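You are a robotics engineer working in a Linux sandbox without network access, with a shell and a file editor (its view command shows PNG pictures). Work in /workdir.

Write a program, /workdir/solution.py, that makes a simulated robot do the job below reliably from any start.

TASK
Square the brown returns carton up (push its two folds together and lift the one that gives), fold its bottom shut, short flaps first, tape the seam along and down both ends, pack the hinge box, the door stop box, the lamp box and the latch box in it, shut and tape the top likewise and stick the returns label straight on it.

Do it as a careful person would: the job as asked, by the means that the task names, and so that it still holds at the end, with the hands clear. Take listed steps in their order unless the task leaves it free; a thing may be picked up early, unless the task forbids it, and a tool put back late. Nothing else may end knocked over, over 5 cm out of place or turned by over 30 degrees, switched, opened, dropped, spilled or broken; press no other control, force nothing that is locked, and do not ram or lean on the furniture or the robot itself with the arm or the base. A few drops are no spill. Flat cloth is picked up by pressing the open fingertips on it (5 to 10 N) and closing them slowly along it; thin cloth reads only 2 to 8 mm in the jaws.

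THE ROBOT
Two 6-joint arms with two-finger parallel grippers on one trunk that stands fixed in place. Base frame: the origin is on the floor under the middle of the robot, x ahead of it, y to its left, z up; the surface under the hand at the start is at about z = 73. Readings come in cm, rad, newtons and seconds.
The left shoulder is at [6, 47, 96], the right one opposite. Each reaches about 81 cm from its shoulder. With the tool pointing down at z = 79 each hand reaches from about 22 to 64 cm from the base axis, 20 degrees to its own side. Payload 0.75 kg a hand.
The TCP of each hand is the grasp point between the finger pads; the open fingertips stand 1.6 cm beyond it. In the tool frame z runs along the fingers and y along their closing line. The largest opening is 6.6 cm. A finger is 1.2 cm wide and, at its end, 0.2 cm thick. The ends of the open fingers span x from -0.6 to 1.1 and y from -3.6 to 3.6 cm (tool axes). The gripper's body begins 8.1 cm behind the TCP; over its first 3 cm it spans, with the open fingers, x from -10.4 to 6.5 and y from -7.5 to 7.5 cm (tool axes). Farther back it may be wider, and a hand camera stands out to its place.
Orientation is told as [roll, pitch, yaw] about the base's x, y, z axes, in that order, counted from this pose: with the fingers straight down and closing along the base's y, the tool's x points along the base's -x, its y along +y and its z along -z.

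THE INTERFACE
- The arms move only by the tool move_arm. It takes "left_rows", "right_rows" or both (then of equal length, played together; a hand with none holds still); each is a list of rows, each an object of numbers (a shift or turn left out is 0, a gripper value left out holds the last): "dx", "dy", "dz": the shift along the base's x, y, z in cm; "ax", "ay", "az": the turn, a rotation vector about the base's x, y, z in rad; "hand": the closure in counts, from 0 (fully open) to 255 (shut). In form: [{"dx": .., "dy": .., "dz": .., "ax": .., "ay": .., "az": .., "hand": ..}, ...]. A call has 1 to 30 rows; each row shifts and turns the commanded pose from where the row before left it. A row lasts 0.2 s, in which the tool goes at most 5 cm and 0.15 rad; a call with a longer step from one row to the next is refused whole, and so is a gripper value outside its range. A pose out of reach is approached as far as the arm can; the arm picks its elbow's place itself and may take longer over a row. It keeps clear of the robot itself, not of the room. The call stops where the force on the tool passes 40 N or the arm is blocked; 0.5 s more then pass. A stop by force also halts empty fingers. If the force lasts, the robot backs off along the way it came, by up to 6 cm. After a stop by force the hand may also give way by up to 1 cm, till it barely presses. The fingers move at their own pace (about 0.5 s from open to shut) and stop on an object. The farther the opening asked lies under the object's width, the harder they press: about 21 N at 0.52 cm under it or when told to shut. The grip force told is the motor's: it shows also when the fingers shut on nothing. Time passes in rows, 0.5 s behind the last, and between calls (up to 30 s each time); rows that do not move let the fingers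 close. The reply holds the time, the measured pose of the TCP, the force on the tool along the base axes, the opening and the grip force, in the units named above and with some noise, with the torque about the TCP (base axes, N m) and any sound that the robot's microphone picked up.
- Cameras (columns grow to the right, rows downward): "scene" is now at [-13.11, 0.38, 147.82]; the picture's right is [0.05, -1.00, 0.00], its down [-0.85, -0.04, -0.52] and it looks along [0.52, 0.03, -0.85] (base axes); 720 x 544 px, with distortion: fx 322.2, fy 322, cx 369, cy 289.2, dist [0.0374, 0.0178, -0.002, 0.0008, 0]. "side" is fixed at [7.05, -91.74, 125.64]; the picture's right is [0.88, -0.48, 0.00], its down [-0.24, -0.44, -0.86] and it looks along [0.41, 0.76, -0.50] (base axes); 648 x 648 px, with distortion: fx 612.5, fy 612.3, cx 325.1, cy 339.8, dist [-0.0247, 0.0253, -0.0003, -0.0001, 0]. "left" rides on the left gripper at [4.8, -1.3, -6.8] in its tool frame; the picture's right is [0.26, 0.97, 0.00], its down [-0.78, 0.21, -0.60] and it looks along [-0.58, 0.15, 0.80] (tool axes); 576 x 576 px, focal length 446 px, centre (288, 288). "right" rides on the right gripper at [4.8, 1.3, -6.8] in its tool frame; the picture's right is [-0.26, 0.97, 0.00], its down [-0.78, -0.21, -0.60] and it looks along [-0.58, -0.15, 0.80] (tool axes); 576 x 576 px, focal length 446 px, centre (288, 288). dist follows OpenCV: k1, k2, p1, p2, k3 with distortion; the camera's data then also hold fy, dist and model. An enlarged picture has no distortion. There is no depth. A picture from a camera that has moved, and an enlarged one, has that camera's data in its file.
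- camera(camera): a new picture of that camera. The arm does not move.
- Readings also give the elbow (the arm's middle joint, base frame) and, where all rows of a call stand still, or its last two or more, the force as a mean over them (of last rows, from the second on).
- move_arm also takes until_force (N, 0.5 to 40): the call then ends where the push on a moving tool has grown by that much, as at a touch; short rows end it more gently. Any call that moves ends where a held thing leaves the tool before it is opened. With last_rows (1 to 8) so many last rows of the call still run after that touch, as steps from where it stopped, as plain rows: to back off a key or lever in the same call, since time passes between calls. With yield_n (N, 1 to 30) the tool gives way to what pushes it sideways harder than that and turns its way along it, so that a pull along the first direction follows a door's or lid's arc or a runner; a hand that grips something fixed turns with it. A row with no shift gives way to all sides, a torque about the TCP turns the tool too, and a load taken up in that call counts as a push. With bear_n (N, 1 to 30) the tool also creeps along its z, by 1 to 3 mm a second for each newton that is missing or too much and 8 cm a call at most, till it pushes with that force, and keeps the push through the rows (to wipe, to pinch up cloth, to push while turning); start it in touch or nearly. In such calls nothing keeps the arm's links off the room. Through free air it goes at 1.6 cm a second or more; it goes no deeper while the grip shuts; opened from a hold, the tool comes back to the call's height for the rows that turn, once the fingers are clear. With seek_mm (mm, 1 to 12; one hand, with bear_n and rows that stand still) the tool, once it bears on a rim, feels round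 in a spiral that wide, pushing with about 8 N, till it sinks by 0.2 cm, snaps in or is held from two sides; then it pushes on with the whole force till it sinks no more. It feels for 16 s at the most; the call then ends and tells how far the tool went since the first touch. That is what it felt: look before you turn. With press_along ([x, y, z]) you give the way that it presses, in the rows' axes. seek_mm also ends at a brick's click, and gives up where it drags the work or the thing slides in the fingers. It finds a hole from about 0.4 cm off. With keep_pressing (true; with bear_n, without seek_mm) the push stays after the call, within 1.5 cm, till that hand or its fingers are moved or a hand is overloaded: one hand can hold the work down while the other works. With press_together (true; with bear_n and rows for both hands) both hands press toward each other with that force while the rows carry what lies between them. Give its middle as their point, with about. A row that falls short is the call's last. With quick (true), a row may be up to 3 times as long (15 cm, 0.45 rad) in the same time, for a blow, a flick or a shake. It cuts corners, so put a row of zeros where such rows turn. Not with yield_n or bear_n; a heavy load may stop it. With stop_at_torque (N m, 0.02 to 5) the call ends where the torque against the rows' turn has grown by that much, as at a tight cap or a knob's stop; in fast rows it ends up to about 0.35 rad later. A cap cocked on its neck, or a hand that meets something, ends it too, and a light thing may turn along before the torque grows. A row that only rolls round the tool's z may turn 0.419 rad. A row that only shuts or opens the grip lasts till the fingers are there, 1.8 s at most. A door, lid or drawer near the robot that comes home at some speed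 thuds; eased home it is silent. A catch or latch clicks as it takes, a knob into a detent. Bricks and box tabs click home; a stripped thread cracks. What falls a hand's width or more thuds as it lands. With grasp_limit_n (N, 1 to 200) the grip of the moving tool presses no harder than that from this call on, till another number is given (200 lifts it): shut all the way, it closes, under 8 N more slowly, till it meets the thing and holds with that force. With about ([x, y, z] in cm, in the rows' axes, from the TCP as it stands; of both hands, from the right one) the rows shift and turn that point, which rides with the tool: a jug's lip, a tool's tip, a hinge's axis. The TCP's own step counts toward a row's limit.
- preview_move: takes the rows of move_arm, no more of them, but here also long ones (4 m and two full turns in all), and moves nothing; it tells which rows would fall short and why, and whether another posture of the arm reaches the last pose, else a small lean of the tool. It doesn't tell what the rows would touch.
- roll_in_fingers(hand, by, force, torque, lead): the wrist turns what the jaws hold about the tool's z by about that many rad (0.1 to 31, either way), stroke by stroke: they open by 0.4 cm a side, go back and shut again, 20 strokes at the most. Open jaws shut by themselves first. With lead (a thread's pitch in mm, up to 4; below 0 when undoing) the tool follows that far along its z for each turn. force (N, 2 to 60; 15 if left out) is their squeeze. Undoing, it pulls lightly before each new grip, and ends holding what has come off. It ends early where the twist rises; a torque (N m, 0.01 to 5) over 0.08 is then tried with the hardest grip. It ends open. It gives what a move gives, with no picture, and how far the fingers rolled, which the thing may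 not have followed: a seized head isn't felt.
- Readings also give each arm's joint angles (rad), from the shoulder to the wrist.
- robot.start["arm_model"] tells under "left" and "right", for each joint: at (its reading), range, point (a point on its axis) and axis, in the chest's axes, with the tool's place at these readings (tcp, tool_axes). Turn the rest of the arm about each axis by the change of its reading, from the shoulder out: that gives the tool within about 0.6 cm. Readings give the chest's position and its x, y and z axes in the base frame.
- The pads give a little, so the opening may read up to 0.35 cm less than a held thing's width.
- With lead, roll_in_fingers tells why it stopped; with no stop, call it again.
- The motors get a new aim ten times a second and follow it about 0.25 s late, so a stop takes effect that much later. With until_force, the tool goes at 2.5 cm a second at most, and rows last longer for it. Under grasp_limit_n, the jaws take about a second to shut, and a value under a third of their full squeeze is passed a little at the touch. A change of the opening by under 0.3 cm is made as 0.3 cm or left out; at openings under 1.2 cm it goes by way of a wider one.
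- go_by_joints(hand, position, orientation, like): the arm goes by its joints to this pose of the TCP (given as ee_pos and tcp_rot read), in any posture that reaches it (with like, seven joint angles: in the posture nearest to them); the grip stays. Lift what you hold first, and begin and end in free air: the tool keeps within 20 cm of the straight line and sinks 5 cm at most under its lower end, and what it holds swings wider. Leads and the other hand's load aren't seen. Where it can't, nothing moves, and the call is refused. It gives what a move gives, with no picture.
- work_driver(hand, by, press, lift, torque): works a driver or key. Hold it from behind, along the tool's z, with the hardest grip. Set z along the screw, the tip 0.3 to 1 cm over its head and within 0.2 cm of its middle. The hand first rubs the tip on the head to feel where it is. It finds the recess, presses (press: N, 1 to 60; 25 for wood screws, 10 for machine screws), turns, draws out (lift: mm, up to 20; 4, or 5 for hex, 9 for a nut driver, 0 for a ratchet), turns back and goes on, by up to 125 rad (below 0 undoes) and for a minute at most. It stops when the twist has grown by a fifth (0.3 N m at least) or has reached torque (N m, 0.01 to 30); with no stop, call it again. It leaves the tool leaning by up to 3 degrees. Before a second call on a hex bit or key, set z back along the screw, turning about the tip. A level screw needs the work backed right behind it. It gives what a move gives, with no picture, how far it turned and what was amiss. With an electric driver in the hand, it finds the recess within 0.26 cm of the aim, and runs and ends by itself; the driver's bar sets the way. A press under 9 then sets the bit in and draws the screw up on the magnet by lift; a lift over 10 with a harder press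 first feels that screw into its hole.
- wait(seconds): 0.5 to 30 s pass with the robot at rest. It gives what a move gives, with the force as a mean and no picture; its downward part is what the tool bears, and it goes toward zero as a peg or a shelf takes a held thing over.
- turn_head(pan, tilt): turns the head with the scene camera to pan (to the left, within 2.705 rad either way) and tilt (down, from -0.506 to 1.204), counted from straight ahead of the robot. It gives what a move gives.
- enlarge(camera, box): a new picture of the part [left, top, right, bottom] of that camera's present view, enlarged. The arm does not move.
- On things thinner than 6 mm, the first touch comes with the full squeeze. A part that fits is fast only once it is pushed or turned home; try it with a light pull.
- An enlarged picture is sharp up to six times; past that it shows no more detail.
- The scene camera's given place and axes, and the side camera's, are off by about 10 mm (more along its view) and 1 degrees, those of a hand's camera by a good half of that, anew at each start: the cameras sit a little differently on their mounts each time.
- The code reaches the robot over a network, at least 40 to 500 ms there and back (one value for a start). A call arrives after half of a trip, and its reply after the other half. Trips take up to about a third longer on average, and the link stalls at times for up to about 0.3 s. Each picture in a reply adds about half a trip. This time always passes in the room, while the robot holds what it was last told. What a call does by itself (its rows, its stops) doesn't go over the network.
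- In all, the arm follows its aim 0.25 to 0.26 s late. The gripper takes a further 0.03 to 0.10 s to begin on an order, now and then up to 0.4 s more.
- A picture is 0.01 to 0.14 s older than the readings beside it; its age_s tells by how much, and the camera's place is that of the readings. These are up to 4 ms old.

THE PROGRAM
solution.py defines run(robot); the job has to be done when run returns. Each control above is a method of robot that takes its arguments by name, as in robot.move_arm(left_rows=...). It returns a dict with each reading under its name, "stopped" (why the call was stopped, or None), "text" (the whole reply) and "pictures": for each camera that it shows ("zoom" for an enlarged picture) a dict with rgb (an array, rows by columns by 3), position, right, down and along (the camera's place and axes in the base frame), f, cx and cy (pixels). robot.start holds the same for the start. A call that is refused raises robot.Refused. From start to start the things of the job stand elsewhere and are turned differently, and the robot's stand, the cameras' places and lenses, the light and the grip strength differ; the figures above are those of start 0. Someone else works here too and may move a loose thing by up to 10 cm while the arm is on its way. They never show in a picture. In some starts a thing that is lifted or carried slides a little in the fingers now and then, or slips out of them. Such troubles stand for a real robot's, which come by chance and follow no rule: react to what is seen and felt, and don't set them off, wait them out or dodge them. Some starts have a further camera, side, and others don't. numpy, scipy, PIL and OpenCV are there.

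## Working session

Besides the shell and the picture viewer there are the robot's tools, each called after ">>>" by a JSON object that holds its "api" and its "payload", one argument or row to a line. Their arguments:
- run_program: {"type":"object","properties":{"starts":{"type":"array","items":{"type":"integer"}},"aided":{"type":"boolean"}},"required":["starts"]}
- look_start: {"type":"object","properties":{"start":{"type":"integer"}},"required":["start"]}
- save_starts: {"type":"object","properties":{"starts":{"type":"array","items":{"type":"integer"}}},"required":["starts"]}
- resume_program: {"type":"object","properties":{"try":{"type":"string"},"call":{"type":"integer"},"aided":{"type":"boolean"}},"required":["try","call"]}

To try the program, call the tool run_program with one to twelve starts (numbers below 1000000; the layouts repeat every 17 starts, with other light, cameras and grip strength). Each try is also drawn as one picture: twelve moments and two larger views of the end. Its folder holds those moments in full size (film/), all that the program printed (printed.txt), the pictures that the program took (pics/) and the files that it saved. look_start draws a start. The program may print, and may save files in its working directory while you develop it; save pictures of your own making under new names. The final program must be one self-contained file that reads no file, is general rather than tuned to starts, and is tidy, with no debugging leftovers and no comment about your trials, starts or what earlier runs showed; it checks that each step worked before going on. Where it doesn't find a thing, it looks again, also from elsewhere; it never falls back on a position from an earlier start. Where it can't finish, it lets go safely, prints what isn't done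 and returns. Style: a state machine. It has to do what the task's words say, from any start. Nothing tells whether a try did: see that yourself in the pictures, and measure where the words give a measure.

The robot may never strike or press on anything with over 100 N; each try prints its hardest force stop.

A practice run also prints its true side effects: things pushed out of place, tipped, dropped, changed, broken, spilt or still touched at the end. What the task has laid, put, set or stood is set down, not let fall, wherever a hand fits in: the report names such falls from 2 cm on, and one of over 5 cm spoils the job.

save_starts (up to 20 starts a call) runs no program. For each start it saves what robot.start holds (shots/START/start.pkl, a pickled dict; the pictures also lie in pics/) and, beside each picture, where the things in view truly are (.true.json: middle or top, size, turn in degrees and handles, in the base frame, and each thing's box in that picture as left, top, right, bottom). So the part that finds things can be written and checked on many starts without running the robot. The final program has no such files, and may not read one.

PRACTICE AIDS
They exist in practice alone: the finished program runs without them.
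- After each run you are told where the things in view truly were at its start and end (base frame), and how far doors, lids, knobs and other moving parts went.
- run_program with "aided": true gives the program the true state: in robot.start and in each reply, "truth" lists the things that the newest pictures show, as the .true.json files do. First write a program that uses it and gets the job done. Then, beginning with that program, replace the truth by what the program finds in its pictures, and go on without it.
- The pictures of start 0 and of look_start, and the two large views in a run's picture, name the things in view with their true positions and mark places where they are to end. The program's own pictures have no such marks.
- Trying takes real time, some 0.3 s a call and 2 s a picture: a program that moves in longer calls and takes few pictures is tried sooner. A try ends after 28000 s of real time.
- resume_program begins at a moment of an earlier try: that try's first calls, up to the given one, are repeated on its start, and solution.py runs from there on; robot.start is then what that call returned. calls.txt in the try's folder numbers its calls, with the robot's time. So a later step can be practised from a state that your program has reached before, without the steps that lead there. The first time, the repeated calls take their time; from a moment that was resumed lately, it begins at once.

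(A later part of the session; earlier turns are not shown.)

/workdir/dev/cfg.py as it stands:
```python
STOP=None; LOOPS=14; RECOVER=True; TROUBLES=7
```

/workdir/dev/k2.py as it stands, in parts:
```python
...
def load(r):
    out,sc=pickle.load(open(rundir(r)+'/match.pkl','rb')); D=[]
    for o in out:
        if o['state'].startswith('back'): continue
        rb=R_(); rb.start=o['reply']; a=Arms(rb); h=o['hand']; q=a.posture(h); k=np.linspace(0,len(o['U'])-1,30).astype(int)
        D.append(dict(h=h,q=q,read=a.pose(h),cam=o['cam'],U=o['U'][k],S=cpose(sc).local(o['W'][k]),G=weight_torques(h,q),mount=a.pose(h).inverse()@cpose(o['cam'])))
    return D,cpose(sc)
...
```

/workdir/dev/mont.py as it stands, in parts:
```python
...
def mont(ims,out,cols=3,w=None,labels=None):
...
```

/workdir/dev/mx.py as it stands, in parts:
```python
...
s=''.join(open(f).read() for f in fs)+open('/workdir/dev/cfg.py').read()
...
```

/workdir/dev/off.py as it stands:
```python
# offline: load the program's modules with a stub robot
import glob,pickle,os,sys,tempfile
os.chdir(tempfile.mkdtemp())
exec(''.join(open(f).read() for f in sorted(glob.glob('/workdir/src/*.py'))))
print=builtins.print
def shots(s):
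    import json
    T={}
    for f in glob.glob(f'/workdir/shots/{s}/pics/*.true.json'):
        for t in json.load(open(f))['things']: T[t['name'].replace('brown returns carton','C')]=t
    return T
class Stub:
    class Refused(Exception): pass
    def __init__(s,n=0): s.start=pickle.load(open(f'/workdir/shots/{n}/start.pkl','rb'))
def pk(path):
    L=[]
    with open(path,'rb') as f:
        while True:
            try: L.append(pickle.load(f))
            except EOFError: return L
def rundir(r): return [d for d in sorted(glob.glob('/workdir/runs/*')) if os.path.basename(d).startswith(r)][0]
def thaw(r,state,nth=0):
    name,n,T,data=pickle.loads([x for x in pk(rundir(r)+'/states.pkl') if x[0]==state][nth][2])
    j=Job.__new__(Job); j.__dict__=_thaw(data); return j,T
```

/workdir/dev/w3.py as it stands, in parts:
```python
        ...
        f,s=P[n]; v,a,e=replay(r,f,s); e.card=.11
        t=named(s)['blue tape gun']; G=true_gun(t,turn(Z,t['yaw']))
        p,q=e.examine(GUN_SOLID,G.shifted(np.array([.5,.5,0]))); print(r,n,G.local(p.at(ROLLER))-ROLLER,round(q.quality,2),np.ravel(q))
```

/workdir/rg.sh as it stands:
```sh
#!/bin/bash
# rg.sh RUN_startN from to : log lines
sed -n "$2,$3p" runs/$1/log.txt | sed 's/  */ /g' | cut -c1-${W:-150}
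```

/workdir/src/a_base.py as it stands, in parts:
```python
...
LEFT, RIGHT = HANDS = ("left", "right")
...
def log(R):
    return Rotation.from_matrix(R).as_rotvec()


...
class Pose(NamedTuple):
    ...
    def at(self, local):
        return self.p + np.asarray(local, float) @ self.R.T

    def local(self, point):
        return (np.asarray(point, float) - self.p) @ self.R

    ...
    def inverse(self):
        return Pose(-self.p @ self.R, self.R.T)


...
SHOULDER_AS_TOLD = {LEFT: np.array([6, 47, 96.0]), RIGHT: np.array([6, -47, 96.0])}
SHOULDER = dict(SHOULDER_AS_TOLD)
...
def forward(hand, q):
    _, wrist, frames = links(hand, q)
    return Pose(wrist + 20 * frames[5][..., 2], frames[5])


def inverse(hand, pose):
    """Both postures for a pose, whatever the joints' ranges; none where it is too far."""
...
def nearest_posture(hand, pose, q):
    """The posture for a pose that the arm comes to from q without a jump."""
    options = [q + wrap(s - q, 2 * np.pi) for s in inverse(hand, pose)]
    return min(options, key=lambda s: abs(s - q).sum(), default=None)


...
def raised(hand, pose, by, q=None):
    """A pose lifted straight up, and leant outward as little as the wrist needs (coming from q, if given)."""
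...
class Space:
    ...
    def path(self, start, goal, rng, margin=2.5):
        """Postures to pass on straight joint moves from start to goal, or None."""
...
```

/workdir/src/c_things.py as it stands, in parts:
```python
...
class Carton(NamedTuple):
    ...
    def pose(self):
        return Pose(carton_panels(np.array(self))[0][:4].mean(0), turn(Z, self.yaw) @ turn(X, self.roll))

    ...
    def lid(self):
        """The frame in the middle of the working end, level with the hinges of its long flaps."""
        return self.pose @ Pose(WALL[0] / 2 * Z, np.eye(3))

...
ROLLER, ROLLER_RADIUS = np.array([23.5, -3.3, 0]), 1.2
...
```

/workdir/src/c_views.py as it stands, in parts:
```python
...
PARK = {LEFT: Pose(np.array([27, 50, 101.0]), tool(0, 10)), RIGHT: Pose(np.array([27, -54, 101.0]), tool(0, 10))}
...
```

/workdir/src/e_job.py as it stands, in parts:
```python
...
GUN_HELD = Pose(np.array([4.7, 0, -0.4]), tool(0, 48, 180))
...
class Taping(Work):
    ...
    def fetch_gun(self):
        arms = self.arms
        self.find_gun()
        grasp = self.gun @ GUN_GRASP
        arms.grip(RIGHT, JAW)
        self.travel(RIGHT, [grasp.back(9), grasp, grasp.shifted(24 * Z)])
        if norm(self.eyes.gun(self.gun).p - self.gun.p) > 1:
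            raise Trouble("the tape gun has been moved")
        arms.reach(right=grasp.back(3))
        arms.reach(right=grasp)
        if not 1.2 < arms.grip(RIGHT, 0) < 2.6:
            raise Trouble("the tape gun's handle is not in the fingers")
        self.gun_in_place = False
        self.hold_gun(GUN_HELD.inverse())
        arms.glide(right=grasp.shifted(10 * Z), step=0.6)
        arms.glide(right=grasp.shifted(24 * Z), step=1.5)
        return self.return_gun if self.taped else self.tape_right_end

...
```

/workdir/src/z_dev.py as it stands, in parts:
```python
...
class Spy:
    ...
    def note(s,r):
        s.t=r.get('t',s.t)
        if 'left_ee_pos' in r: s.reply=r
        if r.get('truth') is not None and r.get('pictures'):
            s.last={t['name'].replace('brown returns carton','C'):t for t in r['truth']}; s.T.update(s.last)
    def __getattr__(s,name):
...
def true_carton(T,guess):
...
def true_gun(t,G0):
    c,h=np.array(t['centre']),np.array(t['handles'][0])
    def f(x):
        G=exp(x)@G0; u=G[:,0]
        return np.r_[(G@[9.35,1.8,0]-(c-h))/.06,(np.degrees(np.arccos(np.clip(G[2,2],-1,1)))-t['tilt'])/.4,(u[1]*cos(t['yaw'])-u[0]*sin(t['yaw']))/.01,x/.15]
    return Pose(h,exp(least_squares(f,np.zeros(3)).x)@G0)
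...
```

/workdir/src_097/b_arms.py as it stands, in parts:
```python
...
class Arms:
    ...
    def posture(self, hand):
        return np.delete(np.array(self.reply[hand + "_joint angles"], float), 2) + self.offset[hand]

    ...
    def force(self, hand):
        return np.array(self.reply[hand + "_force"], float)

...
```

```bash
cd /workdir; cat src/b_arms.py; sed -n 255,336p src/a_base.py
```

```text
# ---------------------------------------------------------------- the arms

class Refusal(Trouble):
    """The robot has refused a call, and nothing has moved."""


class Push(NamedTuple):
    """A pose at which the hand also pushes with a force, at the TCP or at another point."""
    pose: Pose
    force: np.ndarray = np.zeros(3)
    point: np.ndarray = None


class Arms:
    """Moves the soft arms, making up for their sag and friction, and keeps their readings."""

    def __init__(self, robot):
        self.robot, self.reply = robot, robot.start
        self.rng = np.random.default_rng(0)
        self.offset, self.shift, self.aim, self.goal, self.bias = {}, {}, {}, {}, {}
        for hand in HANDS:
            self.correct(hand, np.zeros(6), np.zeros(3))
        self.drift = {h: np.zeros(6) for h in HANDS}
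        self.load = {h: np.zeros((0, 4)) for h in HANDS}
        self.weight = {h: (np.zeros(3), 0.0) for h in HANDS}
        self.sounds = ""

    def correct(self, hand, offset, shift):
        """Notes how far an arm's joints and its shoulder are from where the readings put them."""
        self.offset[hand], self.shift[hand], SHOULDER[hand] = offset, shift, SHOULDER_AS_TOLD[hand] + shift
        self.take_stock(hand)

    def as_read(self, hand, readings):
        """The pose that the robot tells, or has to be told, for these readings of the joints."""
        return forward(hand, readings).shifted(-self.shift[hand])

    def read_pose(self, hand):
        R = Rotation.from_euler("xyz", self.reply[hand + "_tcp_rot"]).as_matrix() @ DOWN
        return Pose(np.array(self.reply[hand + "_ee_pos"], float), R)

    def posture(self, hand):
        return np.delete(np.array(self.reply[hand + "_joint angles"], float), 2) + self.offset[hand]

    def pose(self, hand):
        """Where a hand truly is."""
        q = self.posture(hand)
        return self.read_pose(hand) @ self.as_read(hand, q - self.offset[hand]).inverse() @ forward(hand, q)

    def opening(self, hand):
        return self.reply[hand + "_gripper_width"]

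    def force(self, hand):
        return np.array(self.reply[hand + "_force"], float)

    def carry(self, hand, balls=(), middle=np.zeros(3), weight=0.0):
        """Notes the balls round what a hand holds, and its weight."""
        self.load[hand], self.weight[hand] = np.reshape(balls, (-1, 4)), (middle, weight)

    def carried(self, hand, opening=None):
        return np.vstack([hand_balls(hand, self.opening(hand) if opening is None else opening), self.load[hand]])

    def balls(self, hand):
        return arm_balls(hand, self.posture(hand), self.carried(hand))

    def swept(self, hand, poses):
        """The balls that an arm passes through on its way from where it is through the poses."""
        way = follow(hand, self.posture(hand), poses)
        if way is None:
            raise Trouble(f"the {hand} arm can't follow its way")
        centres, radii = arm_balls(hand, way[::4], self.carried(hand))
        return centres.reshape(-1, 3), np.tile(radii, len(centres))

    def room(self, hand, poses, blocks, opening=JAW, other=None):
        """How well a hand can go through the poses: its least gap, or less where a joint comes near its end."""
        space = Space(hand, self.carried(hand, opening), FURNITURE + list(blocks), other)
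        ways = [follow(hand, q, poses[1:]) for q in inverse(hand, poses[0])]
        return max((min(space.room(way), 12 * joint_room(way).min()) for way in ways if way is not None), default=-99)

    def leeway(self, hand, poses):
        """How far the joints stay from their ends, and the wrist from being straight, on the way through the poses."""
        ways = [follow(hand, q, poses[1:]) for q in inverse(hand, poses[0])]
        return max((min(joint_room(way).min(), abs(way[:, 4]).min()) for way in ways if way is not None), default=-1)

    def call(self, name, **arguments):
        try:
            self.reply = getattr(self.robot, name)(**arguments)
        except self.robot.Refused as refusal:
            raise Refusal(f"{name} was refused: {refusal}")
        self.sounds += " ".join(line for line in self.reply["text"].splitlines() if line.startswith("heard"))
        return self.reply["stopped"] or ("out of reach" if "out of reach" in self.reply["text"] else None)

    def heard(self):
        """The sounds since this was last asked."""
        sounds, self.sounds = self.sounds, ""
        return sounds

    def take_stock(self, hand):
        """Starts afresh from where the hand stands, after a move that the robot ended or steered."""
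        self.aim[hand], self.goal[hand] = self.read_pose(hand), Push(self.pose(hand))
        self.bias[hand] = np.zeros(3)

    def commanded(self, hand, q, drift, push):
        """The posture to command so that the arm stands at q, having moved that way, and pushes."""
        weight = weight_torques(hand, q)
        middle, load = self.weight[hand]
        torques = (joint_torques(hand, q, push.pose.p if push.point is None else push.point, push.force)
                   + joint_torques(hand, q, push.pose.at(middle), load * Z))
        return q - self.offset[hand] - SAG * weight + drift * (FRICTION + LOAD_FRICTION * abs(weight)) + torques / STIFFNESS

    def commands(self, hand, pushes):
        q = nearest_posture(hand, self.goal[hand].pose, self.posture(hand))
        q, drift, out = self.posture(hand) if q is None else q, self.drift[hand], []
        for push in pushes:
            last, q = q, nearest_posture(hand, push.pose, q)
            if q is None or joint_room(q) < -0.03 and abs(q[4]) > 0.35:
                raise Trouble(f"the {hand} arm can't reach {push.pose.p.round()}")
            drift = np.clip(drift + (q - last) / 0.003, -1, 1)
            command = self.commanded(hand, q, drift, push)
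            command[2] = max(command[2], 0.3)
            out.append(self.as_read(hand, command).shifted(self.bias[hand]))
        return out, drift

    def move(self, left=None, right=None, step=2.0, twist=0.09, grip=None, rest=0, **options):
        """Moves the hands in step along straight ways through poses or pushes; tells why it ended early."""
        ways = {h: [w] if isinstance(w, tuple) else list(w) for h, w in zip(HANDS, (left, right)) if w is not None}
        count = max(map(len, ways.values()))
        last, fine = {h: self.goal[h] for h in ways}, {h: [] for h in ways}
        for i in range(count):
            goals = {h: w[min(i, len(w) - 1)] for h, w in ways.items()}
            goals = {h: g if isinstance(g, Push) else Push(g) for h, g in goals.items()}
            n = max(max(steps_needed(last[h].pose, g.pose, step, twist), int(norm(g.force - last[h].force) / 4))
                    for h, g in goals.items())
            for h, g in goals.items():
                for share in np.arange(1, n + 1) / n:
                    pose = last[h].pose.toward(g.pose, share)
                    point = None if g.point is None else pose.at(g.pose.local(g.point))
                    fine[h].append(Push(pose, last[h].force + share * (g.force - last[h].force), point))
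            last = goals
        planned = {h: self.commands(h, fine[h] + fine[h][-1:] * rest) for h in ways}
        for h in ways:
            self.goal[h], self.drift[h] = last[h], planned[h][1]
        return self.send({h: planned[h][0] for h in ways}, grip or {}, options)

    def send(self, aims, grip, options):
        rows = {h: [] for h in aims}
        for i in range(len(next(iter(aims.values())))):
            n = max(steps_needed(self.aim[h], aims[h][i], 4.5, 0.14) for h in aims)
            for h in aims:
                old, self.aim[h] = self.aim[h], aims[h][i]
                values = np.r_[self.aim[h].p - old.p, log(self.aim[h].R @ old.R.T)] / n
                rows[h] += [row(values, grip.get(h))] * n
        for i in range(0, len(rows[h]), 30):
            stop = self.call("move_arm", **{h + "_rows": r[i:i + 30] for h, r in rows.items()}, **options)
            if stop or "bear_n" in options:
                for h in aims:
                    self.take_stock(h)
            if stop:
                return stop
        return None

    def glide(self, left=None, right=None, **options):
        """Like move, for ways on which nothing should stop the hands."""
        stop = self.move(left, right, **options)
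        if stop:
            raise Trouble(f"a move ended early: {stop}")

    def error(self, hand):
        """How far the TCP, or the point that pushes, still has to go."""
        pose, _, point = self.goal[hand]
        local = np.zeros(3) if point is None else pose.local(point)
        return pose.at(local) - self.pose(hand).at(local)

    def steer(self, hand, across):
        """Makes up, from the next move on, for what the hand is off in one direction."""
        self.bias[hand] = self.bias[hand] + 0.7 * np.clip(self.error(hand) @ across, -0.8, 0.8) * across

    def settle(self, *hands, tolerance=0.25, tries=2, limit=2.0, free=None):
        """Corrects what is left between the hands and their goals, except along the free direction."""
        for _ in range(tries):
            off = {h: self.error(h) if free is None else self.error(h) - free * (self.error(h) @ free) for h in hands}
            off = {h: e for h, e in off.items() if norm(e) > tolerance}
            if not off:
                break
            for h, e in off.items():
                bias = self.bias[h] + e
                self.bias[h] = bias * min(1, limit / norm(bias))
            self.glide(**{h: self.goal[h] for h in off})

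    def reach(self, left=None, right=None, tolerance=0.25, **options):
        self.glide(left, right, **options)
        self.settle(*(h for h, way in zip(HANDS, (left, right)) if way is not None), tolerance=tolerance)

    def press(self, hand, pose, force, point=None, within=2.0):
        """Pushes on from a pose till the hand bears with the force; gives the pose at which it does."""
        way, gone = unit(force), 0.0
        for _ in range(8):
            self.glide(**{hand: Push(pose.shifted(gone * way), force, None if point is None else point + gone * way)}, step=0.5)
            ahead = -self.error(hand) @ way
            gone += ahead
            if abs(ahead) < 0.12:
                return pose.shifted(gone * way)
            if gone > within:
                break
        raise Trouble(f"the {hand} hand finds nothing to press on")

    def track(self, hand, pushes, tolerance=0.5, tries=2, limit=2.5):
        """Goes through pushes one by one, and pushes harder or less where the hand stays off them."""
        for push in pushes:
            self.glide(**{hand: push}, step=1.5)
            self.settle(hand, tolerance=tolerance, tries=tries, limit=limit)

    def rise(self, hand, by):
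        self.glide(**{hand: raised(hand, self.pose(hand), by, self.posture(hand))})

    def grip(self, hand, opening, limit=200):
        """Sets the jaws to an opening, or shuts them with a force up to the limit; gives the opening reached."""
        self.call("move_arm", **{hand + "_rows": [{"hand": closure(opening)}]}, grasp_limit_n=limit)
        return self.opening(hand)

    def wait(self, seconds=0.5):
        self.call("wait", seconds=seconds)

    def best_posture(self, hand, poses, gently=False):
        """The posture at the first pose from which the rest are followed best, and its worth."""
        best = None, -np.inf
        for q in inverse(hand, poses[0]):
            way = follow(hand, q, poses[1:])
            if way is not None and joint_room(way).min() > 0:
                jump = abs(np.diff(way, axis=0)).max(initial=0)
                worth = min(joint_room(way).min(), 0.4) - 0.3 * max(jump - 0.3, 0)
                best = max(best, (q, worth - (0.06 if gently else 0.02) * abs(q - self.posture(hand)).sum()), key=lambda b: b[1])
        return best

    def travel(self, hand, poses, blocks, gently=False):
        """Takes a hand round the blocks to the first pose, in a posture that suits the later ones."""
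        poses = [poses] if isinstance(poses, Pose) else poses
        goal = self.best_posture(hand, poses, gently)[0]
        if goal is None:
            raise Trouble(f"the {hand} arm has no posture for {poses[0].p.round()}")
        self.go_to(hand, goal, blocks, gently)

    def go_to(self, hand, goal, blocks, gently=False):
        space = Space(hand, self.carried(hand), FURNITURE + list(blocks), self.balls(LEFT if hand == RIGHT else RIGHT))
        self.bias[hand] = np.zeros(3)
        for margin in (2.5, 1.2, 4):
            path = space.path(self.posture(hand), goal, self.rng, margin)
            try:
                if path is not None:
                    return self.pass_through(hand, path, gently)
            except Refusal:
                continue
        raise Trouble(f"the {hand} arm has no free way to {forward(hand, goal).p.round()}")

    def pass_through(self, hand, path, gently):
        for start, end in zip([self.posture(hand)] + path, path):
            way = np.linspace(start, end, int(abs(end - start).max() / 0.1) + 2)
            if gently and abs(way[:, 4]).min() > 0.2:
                self.glide(**{hand: [forward(hand, q) for q in way[1:]]}, step=4, twist=0.12)
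                continue
            for q in np.linspace(start, end, int(abs(end - start).max() / (0.6 if gently else 1.3)) + 2)[1:]:
                self.swing(hand, q)

    def swing(self, hand, q):
        drift, goal = np.clip((q - self.posture(hand)) / 0.02, -1, 1), Push(forward(hand, q))
        command = np.clip(self.commanded(hand, q, drift, goal), LOWEST, HIGHEST)
        aim = self.as_read(hand, command)
        stop = self.call("go_by_joints", hand=hand, position=aim.p.tolist(), like=np.insert(command, 2, 0).tolist(),
                         orientation=Rotation.from_matrix(aim.R @ DOWN).as_euler("xyz").tolist())
        self.aim[hand], self.goal[hand], self.drift[hand] = aim, goal, drift
        if stop:
            self.take_stock(hand)
            raise Trouble(f"the {hand} arm was stopped on its way: {stop}")

    def middle(self):
        return (self.pose(LEFT).p + self.pose(RIGHT).p) / 2

    def carry_between(self, frames, force):
        """Both hands press toward each other while the point between them moves as the frames do."""
        frames, rest = frames[:31], frames[30:]
        about, rows = (self.read_pose(LEFT).p + self.read_pose(RIGHT).p) / 2, {}
        for hand in HANDS:
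            held, postures = frames[0].inverse() @ self.pose(hand), [self.posture(hand)]
            for frame in frames[1:]:
                postures.append(nearest_posture(hand, frame @ held, postures[-1]))
                if postures[-1] is None:
                    raise Trouble(f"the {hand} arm can't follow the carry")
            read = [self.as_read(hand, q - self.offset[hand]) for q in postures]
            point = read[0].local(about)
            rows[hand] = [row(np.r_[b.at(point) - a.at(point), log(b.R @ a.R.T)]) for a, b in zip(read, read[1:])]
        stop = self.call("move_arm", left_rows=rows[LEFT], right_rows=rows[RIGHT], bear_n=force, press_together=True,
                         about=(about - self.read_pose(RIGHT).p).tolist())
        for hand in HANDS:
            self.take_stock(hand)
        if stop:
            raise Trouble(f"the carry ended early: {stop}")
        if len(rest) > 1:
            self.carry_between(rest, force)


def closure(opening):
    return int(np.clip(255 * (1 - opening / JAW), 0, 255))


def row(values, opening=None):
    out = dict(zip(("dx", "dy", "dz", "ax", "ay", "az"), map(float, values)))
    return out if opening is None else {**out, "hand": closure(opening)}
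    balls = [(x, s * (y + dy), z, r) for s in (1, -1) for x, dy, z, r in (
        (0.1, 0.1, 1.1, 0.6), (0, 0.4, -0.6, 1.1), (0, 0.8, -2.8, 1.7), (0, 1.3, -5.6, 2.3))]
    balls += [(x, y, -9.4, 1.9) for x in (-1.9, 1.3) for y in (-5.9, -3, 0, 3, 5.9)]
    balls += [(5.2, 1.4 if hand == RIGHT else -1.4, -7.9, 1.7), (-8.8, 0, -12, 3.3), (-5, 0, -12.5, 2.5)]
    balls += [(0, 0, z, 3.8) for z in (-13.5, -17, -21)]
    return np.array(balls)


def arm_balls(hand, q, carried):
    """Centres and radii of the balls round an arm, for one posture or many."""
    elbow, wrist, frames = links(hand, q)
    R = frames[5]
    centres = (wrist + 20 * R[..., 2])[..., None, :] + carried[:, :3] @ np.swapaxes(R, -1, -2)
    share = np.linspace(0, 0.85, 6)[:, None]
    fore = elbow[..., None, :] + share * (wrist - elbow)[..., None, :]
    upper = elbow[..., None, :] + share[1:4] * (SHOULDER[hand] - elbow)[..., None, :]
    return np.concatenate([centres, fore, upper], -2), np.r_[carried[:, 3], [3.6] * 9]


class Space:
    """What one arm has to keep clear of."""

    def __init__(self, hand, carried, blocks, other=None):
        self.hand, self.carried, self.other = hand, carried, other
        self.origins = np.array([b.pose.p for b in blocks])
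        self.axes = np.array([b.pose.R for b in blocks])
        self.halves = np.array([b.half for b in blocks])

    def gaps(self, q):
        """The balls' centres, and the gap from each ball to each obstacle."""
        centres, radii = arm_balls(self.hand, q, self.carried)
        out = abs(np.einsum("...bi,bij->...bj", centres[..., None, :] - self.origins, self.axes)) - self.halves
        gaps = norm(np.maximum(out, 0)) + np.minimum(out.max(-1), 0)
        if self.other is not None:
            apart = (norm(centres[..., None, :] - self.other[0]) - self.other[1]).min(-1)
            gaps = np.concatenate([gaps, apart[..., None]], -1)
        return centres, gaps - radii[:, None]

    def room(self, q):
        """The least gap, but for that between the fingers and the bench."""
        gaps = self.gaps(q)[1]
        gaps[..., :8, 0] = np.inf
        return gaps.min()

    def path(self, start, goal, rng, margin=2.5):
        """Postures to pass on straight joint moves from start to goal, or None."""
        ends = [self.gaps(start), self.gaps(goal)]

        def free(a, b):
            q = np.linspace(a, b, int(abs(b - a) @ [30, 30, 25, 10, 12, 8]) + 3)
            for part in (q[::5], q):
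                centres, gaps = self.gaps(part)
                need = np.minimum(*(g + 0.2 * norm(centres - c)[..., None] - 0.6 for c, g in ends))
                if (gaps < np.minimum(need, margin)).any():
                    return False
            return True

        def length(*way):
            return sum(norm((b - a) * [3, 3, 2, 1, 1, 0.7]) for a, b in zip(way, way[1:]))

        if free(start, goal):
            return [goal]
        firsts, lasts = [], []
        lifted = [nearest_posture(self.hand, raised(self.hand, forward(self.hand, q), by, q), q)
                  for q in (start, goal) for by in (6, 12, 18)]
        for spread in (0.12, 0.25, 0.45, 0.8):
            vias = start + rng.uniform(-0.1, 1.1, (120, 1)) * (goal - start)
            vias += spread * (rng.normal(size=vias.shape) * [0.7, 0.5, 0.7, 1, 1, 1] - [0, 0.5, 0, 0, 0, 0])
            vias = np.array([q for q in lifted if q is not None and spread < 0.2] + list(vias))
            if start[4] * goal[4] > 0:
                vias = vias[vias[:, 4] * np.sign(goal[4]) > min(0.35, abs(start[4]), abs(goal[4]))]
            for via in sorted(vias[joint_room(vias) > 0.1], key=lambda v: length(start, v, goal)):
                first, last = free(start, via), free(via, goal)
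                if first and last:
                    return [via, goal]
                firsts += [via] * first
                lasts += [via] * last
            pairs = sorted(itertools.product(firsts, lasts), key=lambda ab: length(start, *ab, goal))
            for a, b in pairs[:150]:
                if free(a, b):
                    return [a, b, goal]
        return None
```

```bash
cd /workdir && grep -a "^90[0-2]\b\|^899\b" runs/099_start0/calls.txt | cut -c1-200; head -c 600 runs/099_start0/calls.txt; ls runs/099_start0/pics | grep png | tail -75 | head -12 | tr '\n' ' '
```

```text
899 1326.3 s move_arm
900 1327.6 s go_by_joints
901 1329.2 s go_by_joints
902 1330.8 s go_by_joints
1 1.6 s go_by_joints
2 3.2 s go_by_joints
3 5.2 s go_by_joints
4 6.5 s turn_head
5 7.6 s wait
6 7.7 s camera
7 7.8 s enlarge
8 8.0 s enlarge
9 8.1 s enlarge
10 8.3 s enlarge
11 8.6 s enlarge
12 8.7 s enlarge
13 8.8 s enlarge
14 9.0 s enlarge
15 11.8 s go_by_joints
16 12.9 s wait
17 13.0 s camera
18 14.8 s go_by_joints
19 16.3 s go_by_joints
20 17.4 s wait
21 17.5 s camera
22 19.4 s go_by_joints
23 21.0 s go_by_joints
24 22.1 s wait
25 22.1 s camera
26 24.2 s go_by_joints
27 25.3 s wait
28 25.4 s camera
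29 27.5 s go_by_joints
30 28.5 s wait
31 28.6 s camera
32 30.5 s go_by_joints
33 32.1 s go_b675_right.png 685_zoom.png 698_right.png 701_zoom.png 702_zoom.png 705_left.png 717_zoom.png 718_zoom.png 722_right.png 729_zoom.png 743_right.png 746_zoom.png 
```

```bash
cd /workdir && cat dev/mx.py; ls runs/099_start8/film runs/099_start0/film | tr '\n' ' '; cat > dev/pics.py <<'EOF'
# pics.py cols width RUN:n,n,n ... -> v/a.png
import sys,pickle,glob,os
sys.path.insert(0,'/workdir'); from mont import mont
def pk(path):
    L=[]
    with open(path,'rb') as f:
        while True:
            try: L.append(pickle.load(f))
            except EOFError: return L
ims=[];lab=[]
for a in sys.argv[3:]:
    r,ns=a.split(':'); d=sorted(glob.glob(f'/workdir/runs/{r}'))[0]
    S=pk(d+'/shots.pkl'); F=sorted(glob.glob(d+'/pics/*.png'),key=lambda f:int(os.path.basename(f).split('_')[0]))[-len(S):]
    P={s['n']:f for f,s in zip(F,S)}
    for n in ns.split(','):
        if '-' in n: k=[m for m in P if int(n.split('-')[0])<=m<=int(n.split('-')[1])]
        else: k=[min(P,key=lambda m:abs(m-int(n)))]
        for m in k: ims.append(P[m]); lab.append(f'{r[-7:]} {m}')
mont(ims,'/workdir/v/a.png',int(sys.argv[1]),int(sys.argv[2]),lab)
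EOF
python3 dev/pics.py 3 440 099_start0:888,890,914 099_start8:1017,1019,1040
```

```text
# mx.py [RUN STATE [NTH]] : solution.py = src/* + dev/cfg.py; with RUN, prepared for resuming at that state. EYES=1 uses the real eyes
import sys,glob,pickle,os
fs=[f for f in sorted(glob.glob('/workdir/src/*.py'))]
s=''.join(open(f).read() for f in fs)+open('/workdir/dev/cfg.py').read()
if len(sys.argv)>2:
    d=[d for d in sorted(glob.glob('/workdir/runs/*')) if os.path.basename(d).startswith(sys.argv[1])][0]; L=[]
    with open(d+'/states.pkl','rb') as f:
        while True:
            try: L.append(pickle.load(f))
            except EOFError: break
    name,n,b=[x for x in L if x[0]==sys.argv[2]][int(sys.argv[3]) if len(sys.argv)>3 else 0]
    s+=f'\nRESUME={b!r}\n'; print('resume',os.path.basename(d),'call',n)
open('/workdir/solution.py','w').write(s); compile(s,'s','exec')
runs/099_start0/film: 00_0s.png 01_529s.png 02_1383s.png 03_1470s.png 04_1543s.png 05_1562s.png 06_1592s.png 07_1611s.png 08_1639s.png 09_1652s.png 10_1660s.png 11_1667s.png  runs/099_start8/film: 00_0s.png 01_89s.png 02_231s.png 03_561s.png 04_587s.png 05_623s.png 06_652s.png 07_767s.png 08_820s.png 09_1009s.png 10_1250s.png 11_1473s.png 
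```

View /workdir/v/a.png

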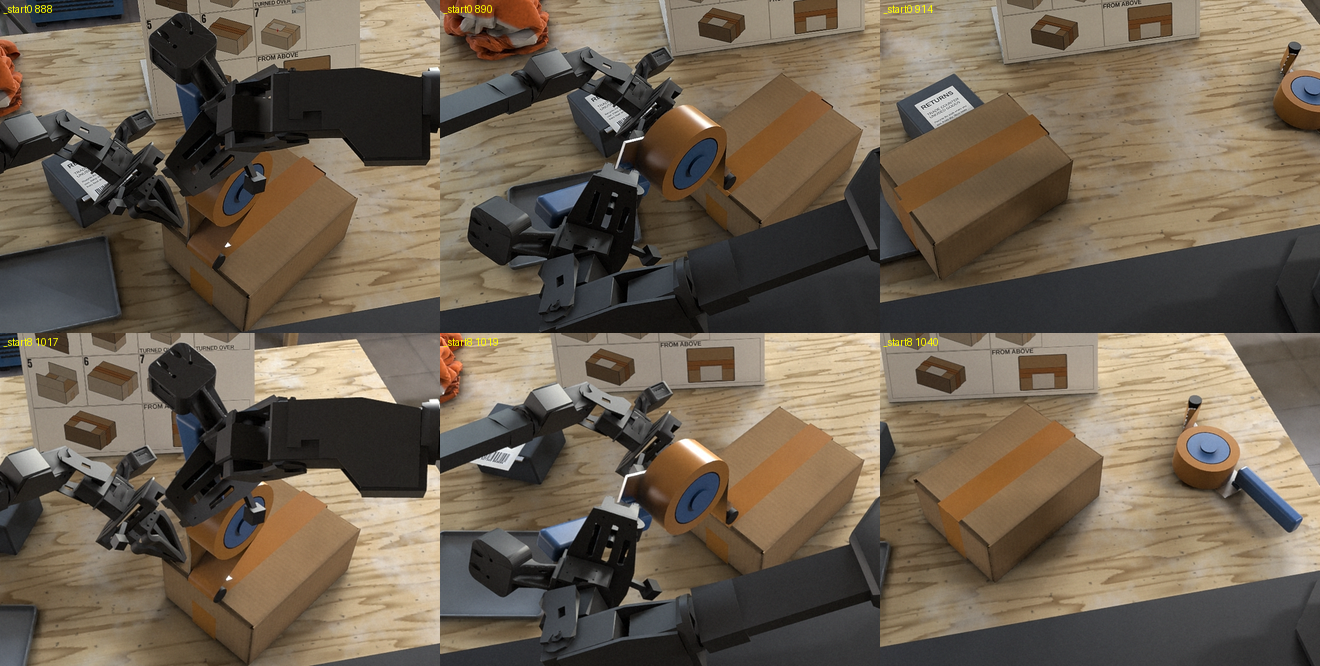

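```bash
cd /workdir && cat > dev/w4.py <<'EOF'
exec(open('/workdir/dev/off.py').read())
def thaw2(r,state,nth=0):
    j,T=thaw(r,state,nth); SHOULDER.update({h:SHOULDER_AS_TOLD[h]+j.arms.shift[h] for h in HANDS}); return j
def shot(r,n): return [s for s in pk(rundir(r)+'/shots.pkl') if s['n']==n][0]
if __name__=='__main__':
  for r,n,k in (('099_start0',890,1),('099_start8',1019,-5)):
    j=thaw2(r,'tape_left_end',-1); a=j.arms; a.reply=shot(r,n)['reply']; c=j.carton
    print(r,'steady',c.lid.local(a.pose(LEFT).at(1.6*Z)),a.posture(LEFT),a.force(LEFT))
    q=nearest_posture(LEFT,raised(LEFT,a.pose(LEFT),6,a.posture(LEFT)),a.posture(LEFT)); print(' risen',c.lid.local(forward(LEFT,q).at(1.6*Z)),q)
    J=[x for x in pk(rundir(r)+'/states.pkl') if x[0]=='recover']; 
    for i,x in enumerate(J):
        if x[1]>n: break
    j2=thaw2(r,'recover',i); b=j2.arms
    for h in HANDS: print(' after',h,b.pose(h).p,c.lid.local(b.pose(h).at(1.6*Z)),b.posture(h),b.force(h))
    print(' park',inverse(LEFT,PARK[LEFT]))
EOF
python3 dev/w4.py; sed -n 895,903p runs/099_start0/calls.txt | tr '\n' ';'; sed -n 1018,1027p runs/099_start8/calls.txt | tr '\n' ';'; grep -n "def raised" -A14 src/a_base.py
```

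```text
099_start0 steady [-10.3   5.9  -0. ] [ 0.8  1.   0.9  1.1  1.1 -0.2] [ 1.   0.  19.2]
 risen [-10.3   5.9   6. ] [ 0.8  0.9  0.9  1.   1.2 -0. ]
 after left [40.4 -1.2 87.5] [-14.3  13.5   3. ] [ 0.7  0.8  1.1  0.9  1.2 -0.1] [-2.  13.   4.5]
 after right [ 41.8 -27.8 114.4] [ 7.9  1.7 29.7] [ 0.4 -0.3  1.7  0.2  1.  -0.2] [ 0.  -0.1 -1.9]
 park [array([-0.2, -0.6,  2.3,  0. ,  1.3, -0.2]), array([-0.2, -0.6,  2.3, -3.1, -1.3,  2.9])]
099_start8 steady [-10.3   5.9  -0. ] [ 0.8  1.   1.   1.1  1.1 -0.2] [-2.2  2.9 20.2]
 risen [-10.3   5.9   6. ] [ 0.8  0.9  0.9  1.   1.2 -0.1]
 after left [43.7  5.4 86.1] [-17.1  17.8   1.5] [ 0.6  0.8  1.2  0.8  1.2 -0.1] [ 19.2  -6.5 -12.6]
 after right [ 44.  -26.6 114.4] [ 8.7  1.7 29.7] [ 0.4 -0.2  1.6  0.2  1.  -0.2] [ 0.5  1.  -2.1]
 park [array([-0.2, -0.6,  2.3,  0. ,  1.3, -0.2]), array([-0.2, -0.6,  2.3, -3.1, -1.3,  3. ])]
895 1313.2 s move_arm;896 1315.6 s move_arm;897 1322.2 s move_arm;898 1324.8 s move_arm;899 1326.3 s move_arm;900 1327.6 s go_by_joints;901 1329.2 s go_by_joints;902 1330.8 s go_by_joints;903 1337.5 s move_arm;1018 1362.4 s move_arm;1019 1362.4 s enlarge;1020 1364.4 s move_arm;1021 1366.8 s move_arm;1022 1369.2 s move_arm;1023 1375.8 s move_arm;1024 1378.0 s move_arm;1025 1379.4 s move_arm;1026 1380.7 s go_by_joints;1027 1382.3 s go_by_joints;211:def raised(hand, pose, by, q=None):
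212-    """A pose lifted straight up, and leant outward as little as the wrist needs (coming from q, if given)."""
213-    top = pose.shifted(by * Z)
214-    axis = unit(np.cross(top.p - SHOULDER[hand], Z))
215-    for lean in (0, 8, 16, 28, 45):
216-        leant = top.turned(axis, lean, top.p)
217-        ways = [follow(hand, start, [leant]) for start in (inverse(hand, leant) if q is None else [q])]
218-        if any(way is not None and joint_room(way[-1]) > 0.05 for way in ways):
219-            return leant
220-    return top
221-
222-
223-def joint_torques(hand, q, point, force):
224-    elbow, wrist, frames = links(hand, q)
225-    origins = np.array([SHOULDER[hand]] * 2 + [elbow] + [wrist] * 3)
```

```bash
cd /workdir && cat > dev/w5.py <<'EOF'
__name__='x'; exec(open('/workdir/dev/w4.py').read())
np.set_printoptions(precision=2)
for d in sorted(glob.glob('/workdir/runs/099*')):
    r=os.path.basename(d); S=pk(d+'/shots.pkl'); St=pk(d+'/states.pkl')
    for k,x in enumerate([x for x in St if x[0]=='tape_left_end']):
        j=thaw2(r,'tape_left_end',k); a=j.arms; out=[]
        for s in [s for s in S if s['state']=='tape_left_end' and x[1]<s['n']<x[1]+25]:
            a.reply=s['reply']; c=true_carton(named_:={t['name'].replace('brown returns carton','C'):t for t in s['truth']},j.carton)[0]
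            out.append((c.lid.local(a.pose(LEFT).at(1.6*Z)),a.force(LEFT)[2],c.far))
        R=a.pose(LEFT).R
        print(r,j.stage,'first',out[0][0],'last',out[-1][0],'F',[round(o[1]) for o in out],'far',round(out[-1][2],1),'tilt',round(np.degrees(np.arccos(-R[2,2]))),'y_z',round(R[2,1],2))
EOF
python3 dev/w5.py
```

```text
099_start0 0 first [-6.16  6.12  0.28] last [-6.17  6.13  0.28] F [14, 14, 15, 15, 15, 15] far 90.3 tilt 65 y_z -0.9
099_start0 0 first [-9.95  6.14  0.27] last [-9.95  6.13  0.27] F [17, 17, 16, 16, 15, 16] far 90.3 tilt 55 y_z -0.82
099_start0 3 first [-9.92  5.94  0.09] last [-9.91  5.94  0.09] F [17, 17, 19, 18, 20, 19] far 90.3 tilt 55 y_z -0.82
099_start1 0 first [-10.26   5.92   0.4 ] last [-10.26   5.93   0.39] F [16, 16, 17, 16, 17, 16] far 90.3 tilt 55 y_z -0.82
099_start1 3 first [-10.18   5.84   1.04] last [-10.24   5.81   1.04] F [13, 13, 13, 12, 12, 13] far 90.3 tilt 65 y_z 0.01
099_start14 0 first [-9.9   6.06  0.22] last [-9.94  6.02  0.27] F [25, 25, 24, 26, 25, 25] far 90.3 tilt 56 y_z -0.83
099_start15 0 first [-7.79  5.66  0.29] last [-7.78  5.66  0.29] F [18, 18, 17, 17, 18, 18] far 90.3 tilt 55 y_z -0.82
099_start15 3 first [-9.77  5.73  0.97] last [-9.85  5.77  0.97] F [9, 9, 9, 10, 10, 10] far 90.3 tilt 64 y_z 0.01
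099_start2 0 first [-5.59  6.08  0.15] last [-5.59  6.07  0.15] F [19, 19, 20, 19, 19, 20] far 90.3 tilt 55 y_z -0.82
099_start3 0 first [-9.95  5.93  0.32] last [-9.96  5.9   0.32] F [21, 21, 20, 19, 20, 21] far 90.3 tilt 55 y_z -0.82
099_start6 0 first [-1.55  4.96  0.46] last [-1.46  4.95  0.46] F [17, 17, 16, 17, 16] far 90.3 tilt 55 y_z -0.82
099_start6 0 first [-9.97  6.1   1.23] last [-10.     6.11   1.23] F [9, 9, 9, 10, 8, 10] far 90.3 tilt 64 y_z 0.0
099_start6 3 first [-10.05   6.     1.1 ] last [-10.1    6.     1.11] F [10, 10, 11, 12, 12, 12] far 90.3 tilt 65 y_z 0.01
099_start8 0 first [-7.88  5.86  0.3 ] last [-7.89  5.86  0.3 ] F [19, 19, 19, 19, 19, 20] far 90.3 tilt 55 y_z -0.82
099_start8 3 first [-9.99  5.73  0.14] last [-9.99  5.74  0.13] F [20, 20, 19, 19, 20, 20] far 90.3 tilt 55 y_z -0.82
```

```bash
cd /workdir; cat > dev/w6.py <<'EOF'
__name__='x'; exec(open('/workdir/dev/w4.py').read())
np.set_printoptions(precision=1)
for d in sorted(glob.glob('/workdir/runs/099*')):
    r=os.path.basename(d); S=pk(d+'/shots.pkl'); St=pk(d+'/states.pkl'); L=open(d+'/log.txt').read().split('\n== ')
    segs=[l for l in L if l.startswith('tape_right_end')]
    for k,x in enumerate([x for x in St if x[0]=='tape_right_end']):
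        j=thaw2(r,'tape_right_end',k); a=j.arms; nxt=[y[1] for y in St if y[1]>x[1]][0]; out=[]
        for s in [s for s in S if x[1]<s['n']<=nxt][1:]:
            T={t['name'].replace('brown returns carton','C'):t for t in s['truth']}
            if 'blue tape gun' not in T or 'handles' not in T['blue tape gun']: continue
            a.reply=s['reply']; c=true_carton(T,j.carton)[0]; G=true_gun(T['blue tape gun'],(a.pose(RIGHT)@GUN_HELD.inverse()).R)
            w=c.lid.R.T@G.R[:,2]; out.append(f"{c.lid.local(G.at(ROLLER))}y{np.degrees(-w[0]):.0f},{np.degrees(w[2]):.0f}")
        rips=[l.split()[1] for l in segs[k].split('\n') if 'rip' in l and l.startswith('   !')]
        print(r[4:],j.stage,f'th{c.corner:.0f} N{c.near:.0f}F{c.far:.0f}',*out[1:4],'rips',[int(n)-x[1] for n in rips],segs[k].split('\n')[-1][-22:] if 'tape_right_end:' in segs[k] else '')
EOF
python3 dev/w6.py
```

```text
start0 0 th92 N90F90 [16.4  0.1 -4. ]y-0,-0 [6.5 0.1 1.6]y-1,-0 [3.3 0.4 1.5]y0,-0 rips [12, 13, 17, 19, 21] 
start0 0 th92 N90F90 [16.  -0.3 -4.2]y-2,0 [6.3 0.1 1.5]y1,1 [3.  0.3 1.6]y0,-0 rips [12, 13, 14, 17, 19, 21] 
start0 3 th88 N90F90 [16.4  0.  -4.1]y-0,0 [6.6 0.  1.5]y0,1 [2.9 0.1 1.5]y-1,0 rips [8, 9, 14]  not caught on the top
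start0 3 th88 N90F90 [16.7  0.  -3.9]y-1,-0 [ 6.5 -0.6  1.4]y-3,0 [3.  0.2 1.4]y-0,-0 rips [11, 12, 13, 17, 19] 
start1 0 th90 N90F90 [16.3 -0.1 -4. ]y-1,0 [ 6.7 -0.5  1.5]y-2,0 [ 3.2 -0.1  1.5]y-1,0 rips [9, 10, 13, 15, 17] 
start1 3 th90 N90F90 [16.4  0.2 -3.9]y-1,-0 [ 6.5 -0.1  1.5]y-1,0 [3.  0.2 1.4]y-0,-0 rips [8, 9, 10, 14, 16] 
start14 0 th90 N90F90 [16.7  0.2 -3.9]y0,-0 [6.7 0.4 1.5]y1,1 [2.9 0.5 1.6]y0,0 rips [10, 11, 12, 14, 16, 18] 
start15 0 th92 N90F90 [17.1  0.6 -4.2]y-0,1 rips [] not caught on the wall
start15 0 th89 N90F90 [17.1  0.6 -4.9]y-1,1 rips [11] ds nothing to press on
start15 0 th89 N90F90 [16.6  0.2 -4. ]y1,0 [ 7.1 -0.3  1.4]y-0,1 [ 3.  -0.1  1.5]y-1,0 rips [11, 12, 17, 19, 21] 
start15 3 th91 N90F90 [16.6  0.2 -3.8]y-1,-1 [ 6.5 -0.2  1.5]y-1,0 [3.  0.2 1.4]y-1,-1 rips [8, 9, 12, 13, 15] 
start2 0 th90 N90F90 [16.9 -0.2 -4.1]y-1,0 [12.6 -0.3  0.9]y1,-0 [12.6 -0.4  0.9]y-1,-0 rips [15, 16, 17, 20]  not caught on the top
start2 0 th90 N90F90 [16.9  0.1 -4.1]y-2,0 [ 7.3 -0.   1.5]y1,1 [3.4 0.3 1.5]y-0,0 rips [11, 12, 13, 16, 18, 20] 
start3 0 th92 N90F90 [17.2  0.3 -4.1]y-1,1 rips [] not caught on the wall
start3 0 th90 N90F90 [16.6  0.1 -4.1]y-0,-0 rips [] not caught on the wall
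start3 0 th90 N90F90 [16.5  0.1 -4.2]y1,1 rips [] not caught on the wall
start3 0 th90 N90F90 [16.5 -0.1 -4. ]y-1,0 [ 6.7 -0.6  1.5]y-2,0 [3.4 0.1 1.5]y0,-0 rips [10, 11, 15, 16, 18] 
start6 0 th92 N90F90 [16.6  0.5 -3.9]y-0,1 rips [] not caught on the wall
start6 0 th90 N90F90 [17.   0.2 -4.2]y-1,1 [12.8  1.5  0.9]y-3,-1 [12.5  1.2  1.2]y-5,-0 rips [11, 18] 
start6 0 th90 N90F90 [16.8  0.4 -4.1]y-0,0 [12.5 -0.   1. ]y1,-0 [12.6 -0.2  0.9]y-2,-1 rips [11, 12, 15]  not caught on the top
start6 0 th90 N90F90 [16.9  0.4 -4. ]y-0,-0 [6.8 0.1 1.5]y-2,0 [3.  0.1 1.5]y0,1 rips [10, 11, 12, 14, 16, 18] 
start6 3 th90 N90F90 [16.4  0.1 -3.4]y-0,0 [ 6.8 -0.2  1.4]y-1,0 [ 2.7 -0.1  1.4]y-1,0 rips [14, 15, 19, 20, 22] 
start8 0 th90 N90F90 [16.7  0.3 -4.2]y-0,-0 [6.8 0.2 1.4]y-0,1 [3.  0.5 1.5]y0,-0 rips [8, 9, 12, 14, 16] 
start8 3 th90 N90F90 [16.7  0.1 -4.1]y-0,-0 [ 6.7 -0.2  1.4]y0,1 [3.  0.2 1.5]y-0,-0 rips [9, 10, 13, 14, 16] 
```

```bash
cd /workdir && for x in "3 112" "3 139" "3 163" "15 66" "15 91" "6 106" "2 83"; do set -- $x; echo "S$1"; W=120 ./rg.sh 099_start$1 $(( $2 - 9 )) $(( $2 + 7 )) | grep -a "carton n" | cut -c1-100 | tail -3; done; python3 dev/pics.py 3 440 099_start3:292,294 099_start2:266,268 099_start15:200 099_start6:1 >/dev/null; grep -a -A6 "^== tape_right_end" runs/099_start3/log.txt | head -8 | cut -c1-60;  grep -a -A14 "^== tape_right_end" runs/099_start2/log.txt | head -14 | cut -c1-60
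```

```text
S3
 carton n=376 (35.5,-22.0) yaw -64 roll 0 th 89.5 N89 F91 L89 R90 q0.69 ERR (0.2 -0.5 0.7 -1.2 -2.6 
 carton n=388 (35.6,-22.0) yaw -65 roll 0 th 89.4 N89 F91 L89 R90 q0.68 ERR (0.3 -0.5 0.8 -1.1 -2.7 
 carton n=413 (35.0,-21.6) yaw -68 roll 0 th 90.6 N55 F54 L89 R90 q0.70 
S3
 carton n=438 (39.1,-22.0) yaw -52 roll 0 th 88.3 N89 F90 L89 R90 q0.72 
 carton n=450 (39.0,-22.0) yaw -51 roll 0 th 88.4 N89 F91 L89 R90 q0.70 
 carton n=474 (39.0,-21.8) yaw -51 roll 0 th 89.7 N55 F54 L88 R88 q0.61 
S3
 carton n=492 (39.2,-21.9) yaw -51 roll 0 th 88.3 N89 F91 L88 R88 q0.62 
 carton n=505 (39.3,-21.9) yaw -51 roll 0 th 88.2 N89 F91 L88 R88 q0.55 
 carton n=532 (39.1,-21.7) yaw -51 roll 0 th 89.7 N57 F54 L87 R88 q0.60 
S15
 carton n=244 (35.3,-22.5) yaw -65 roll 0 th 89.8 N88 F91 L89 R93 q0.71 ERR (0.2 -0.7 0.3 -1.1 -2.3 
 carton n=258 (35.3,-22.5) yaw -64 roll 0 th 89.5 N89 F91 L89 R93 q0.70 ERR (0.3 -0.8 1.0 -1.2 -2.6 
 carton n=282 (35.4,-21.6) yaw -65 roll 0 th 90.5 N56 F53 L89 R93 q0.70 
S15
 carton n=323 (35.2,-21.9) yaw -63 roll 0 th 87.4 N89 F92 L89 R93 q0.81 ERR (0.3 -0.9 0.9 -1.6 -2.0 
 carton n=336 (35.2,-21.9) yaw -63 roll 0 th 87.6 N89 F92 L89 R93 q0.79 ERR (0.3 -1.0 0.8 -1.6 -1.8 
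 carton n=367 (33.9,-20.9) yaw -72 roll 0 th 89.3 N53 F54 L88 R91 q0.68 
S6
 carton n=328 (35.7,-21.4) yaw -63 roll 0 th 89.9 N89 F90 L90 R93 q0.73 
 carton n=341 (35.8,-21.5) yaw -62 roll 0 th 90.1 N91 F91 L90 R93 q0.72 
 carton n=368 (36.1,-20.6) yaw -61 roll 0 th 89.7 N54 F54 L95 R94 q0.64 
S2
 carton n=284 (39.6,-21.9) yaw -53 roll 0 th 89.6 N90 F91 L91 R93 q0.74 
 carton n=321 (36.5,-18.1) yaw -52 roll 0 th 89.6 N89 F91 L93 R101 q0.82 
== tape_right_end n=386 t=499.9
    carton n=388 (35.6,-22.0) yaw -65 roll 0 th 89.4 N89 F91
    see n=389  blue tape gun (47.6 -48.1 110.2) 110 moved 0.
    see n=391  blue tape gun (47.4 -47.2 108.5) 113 moved 0.
tape_right_end: the tape has not caught on the wall
== recover n=397 t=518.7
    see n=404  blue tape gun (39.6 -67.6 92.1) 9 moved 0.4 q
--
== tape_right_end n=281 t=396.4
    carton n=284 (39.6,-21.9) yaw -53 roll 0 th 89.6 N90 F91
    see n=285  blue tape gun (57.5 -44.1 110.7) 158 moved 0.
    see n=289  blue tape gun (56.2 -44.0 108.6) 127 moved 0.
   ! 296 421.9 ['heard: rip']
   ! 297 425.9 ['heard: rip, rip']
   ! 298 427.8 ['heard: rip']
   ! 301 430.7 ['heard: rip']
    see n=303  blue tape gun (50.1 -37.0 115.4) 115 moved 0.
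    see n=305  blue tape gun (47.5 -33.3 115.3) 119 moved 0.
tape_right_end: the tape has not caught on the top
== recover n=305 t=434.9
   ! 306 441.5 ['heard: snap']
    see n=312  blue tape gun (33.2 -53.0 89.6) 4 moved 0.7 q
```

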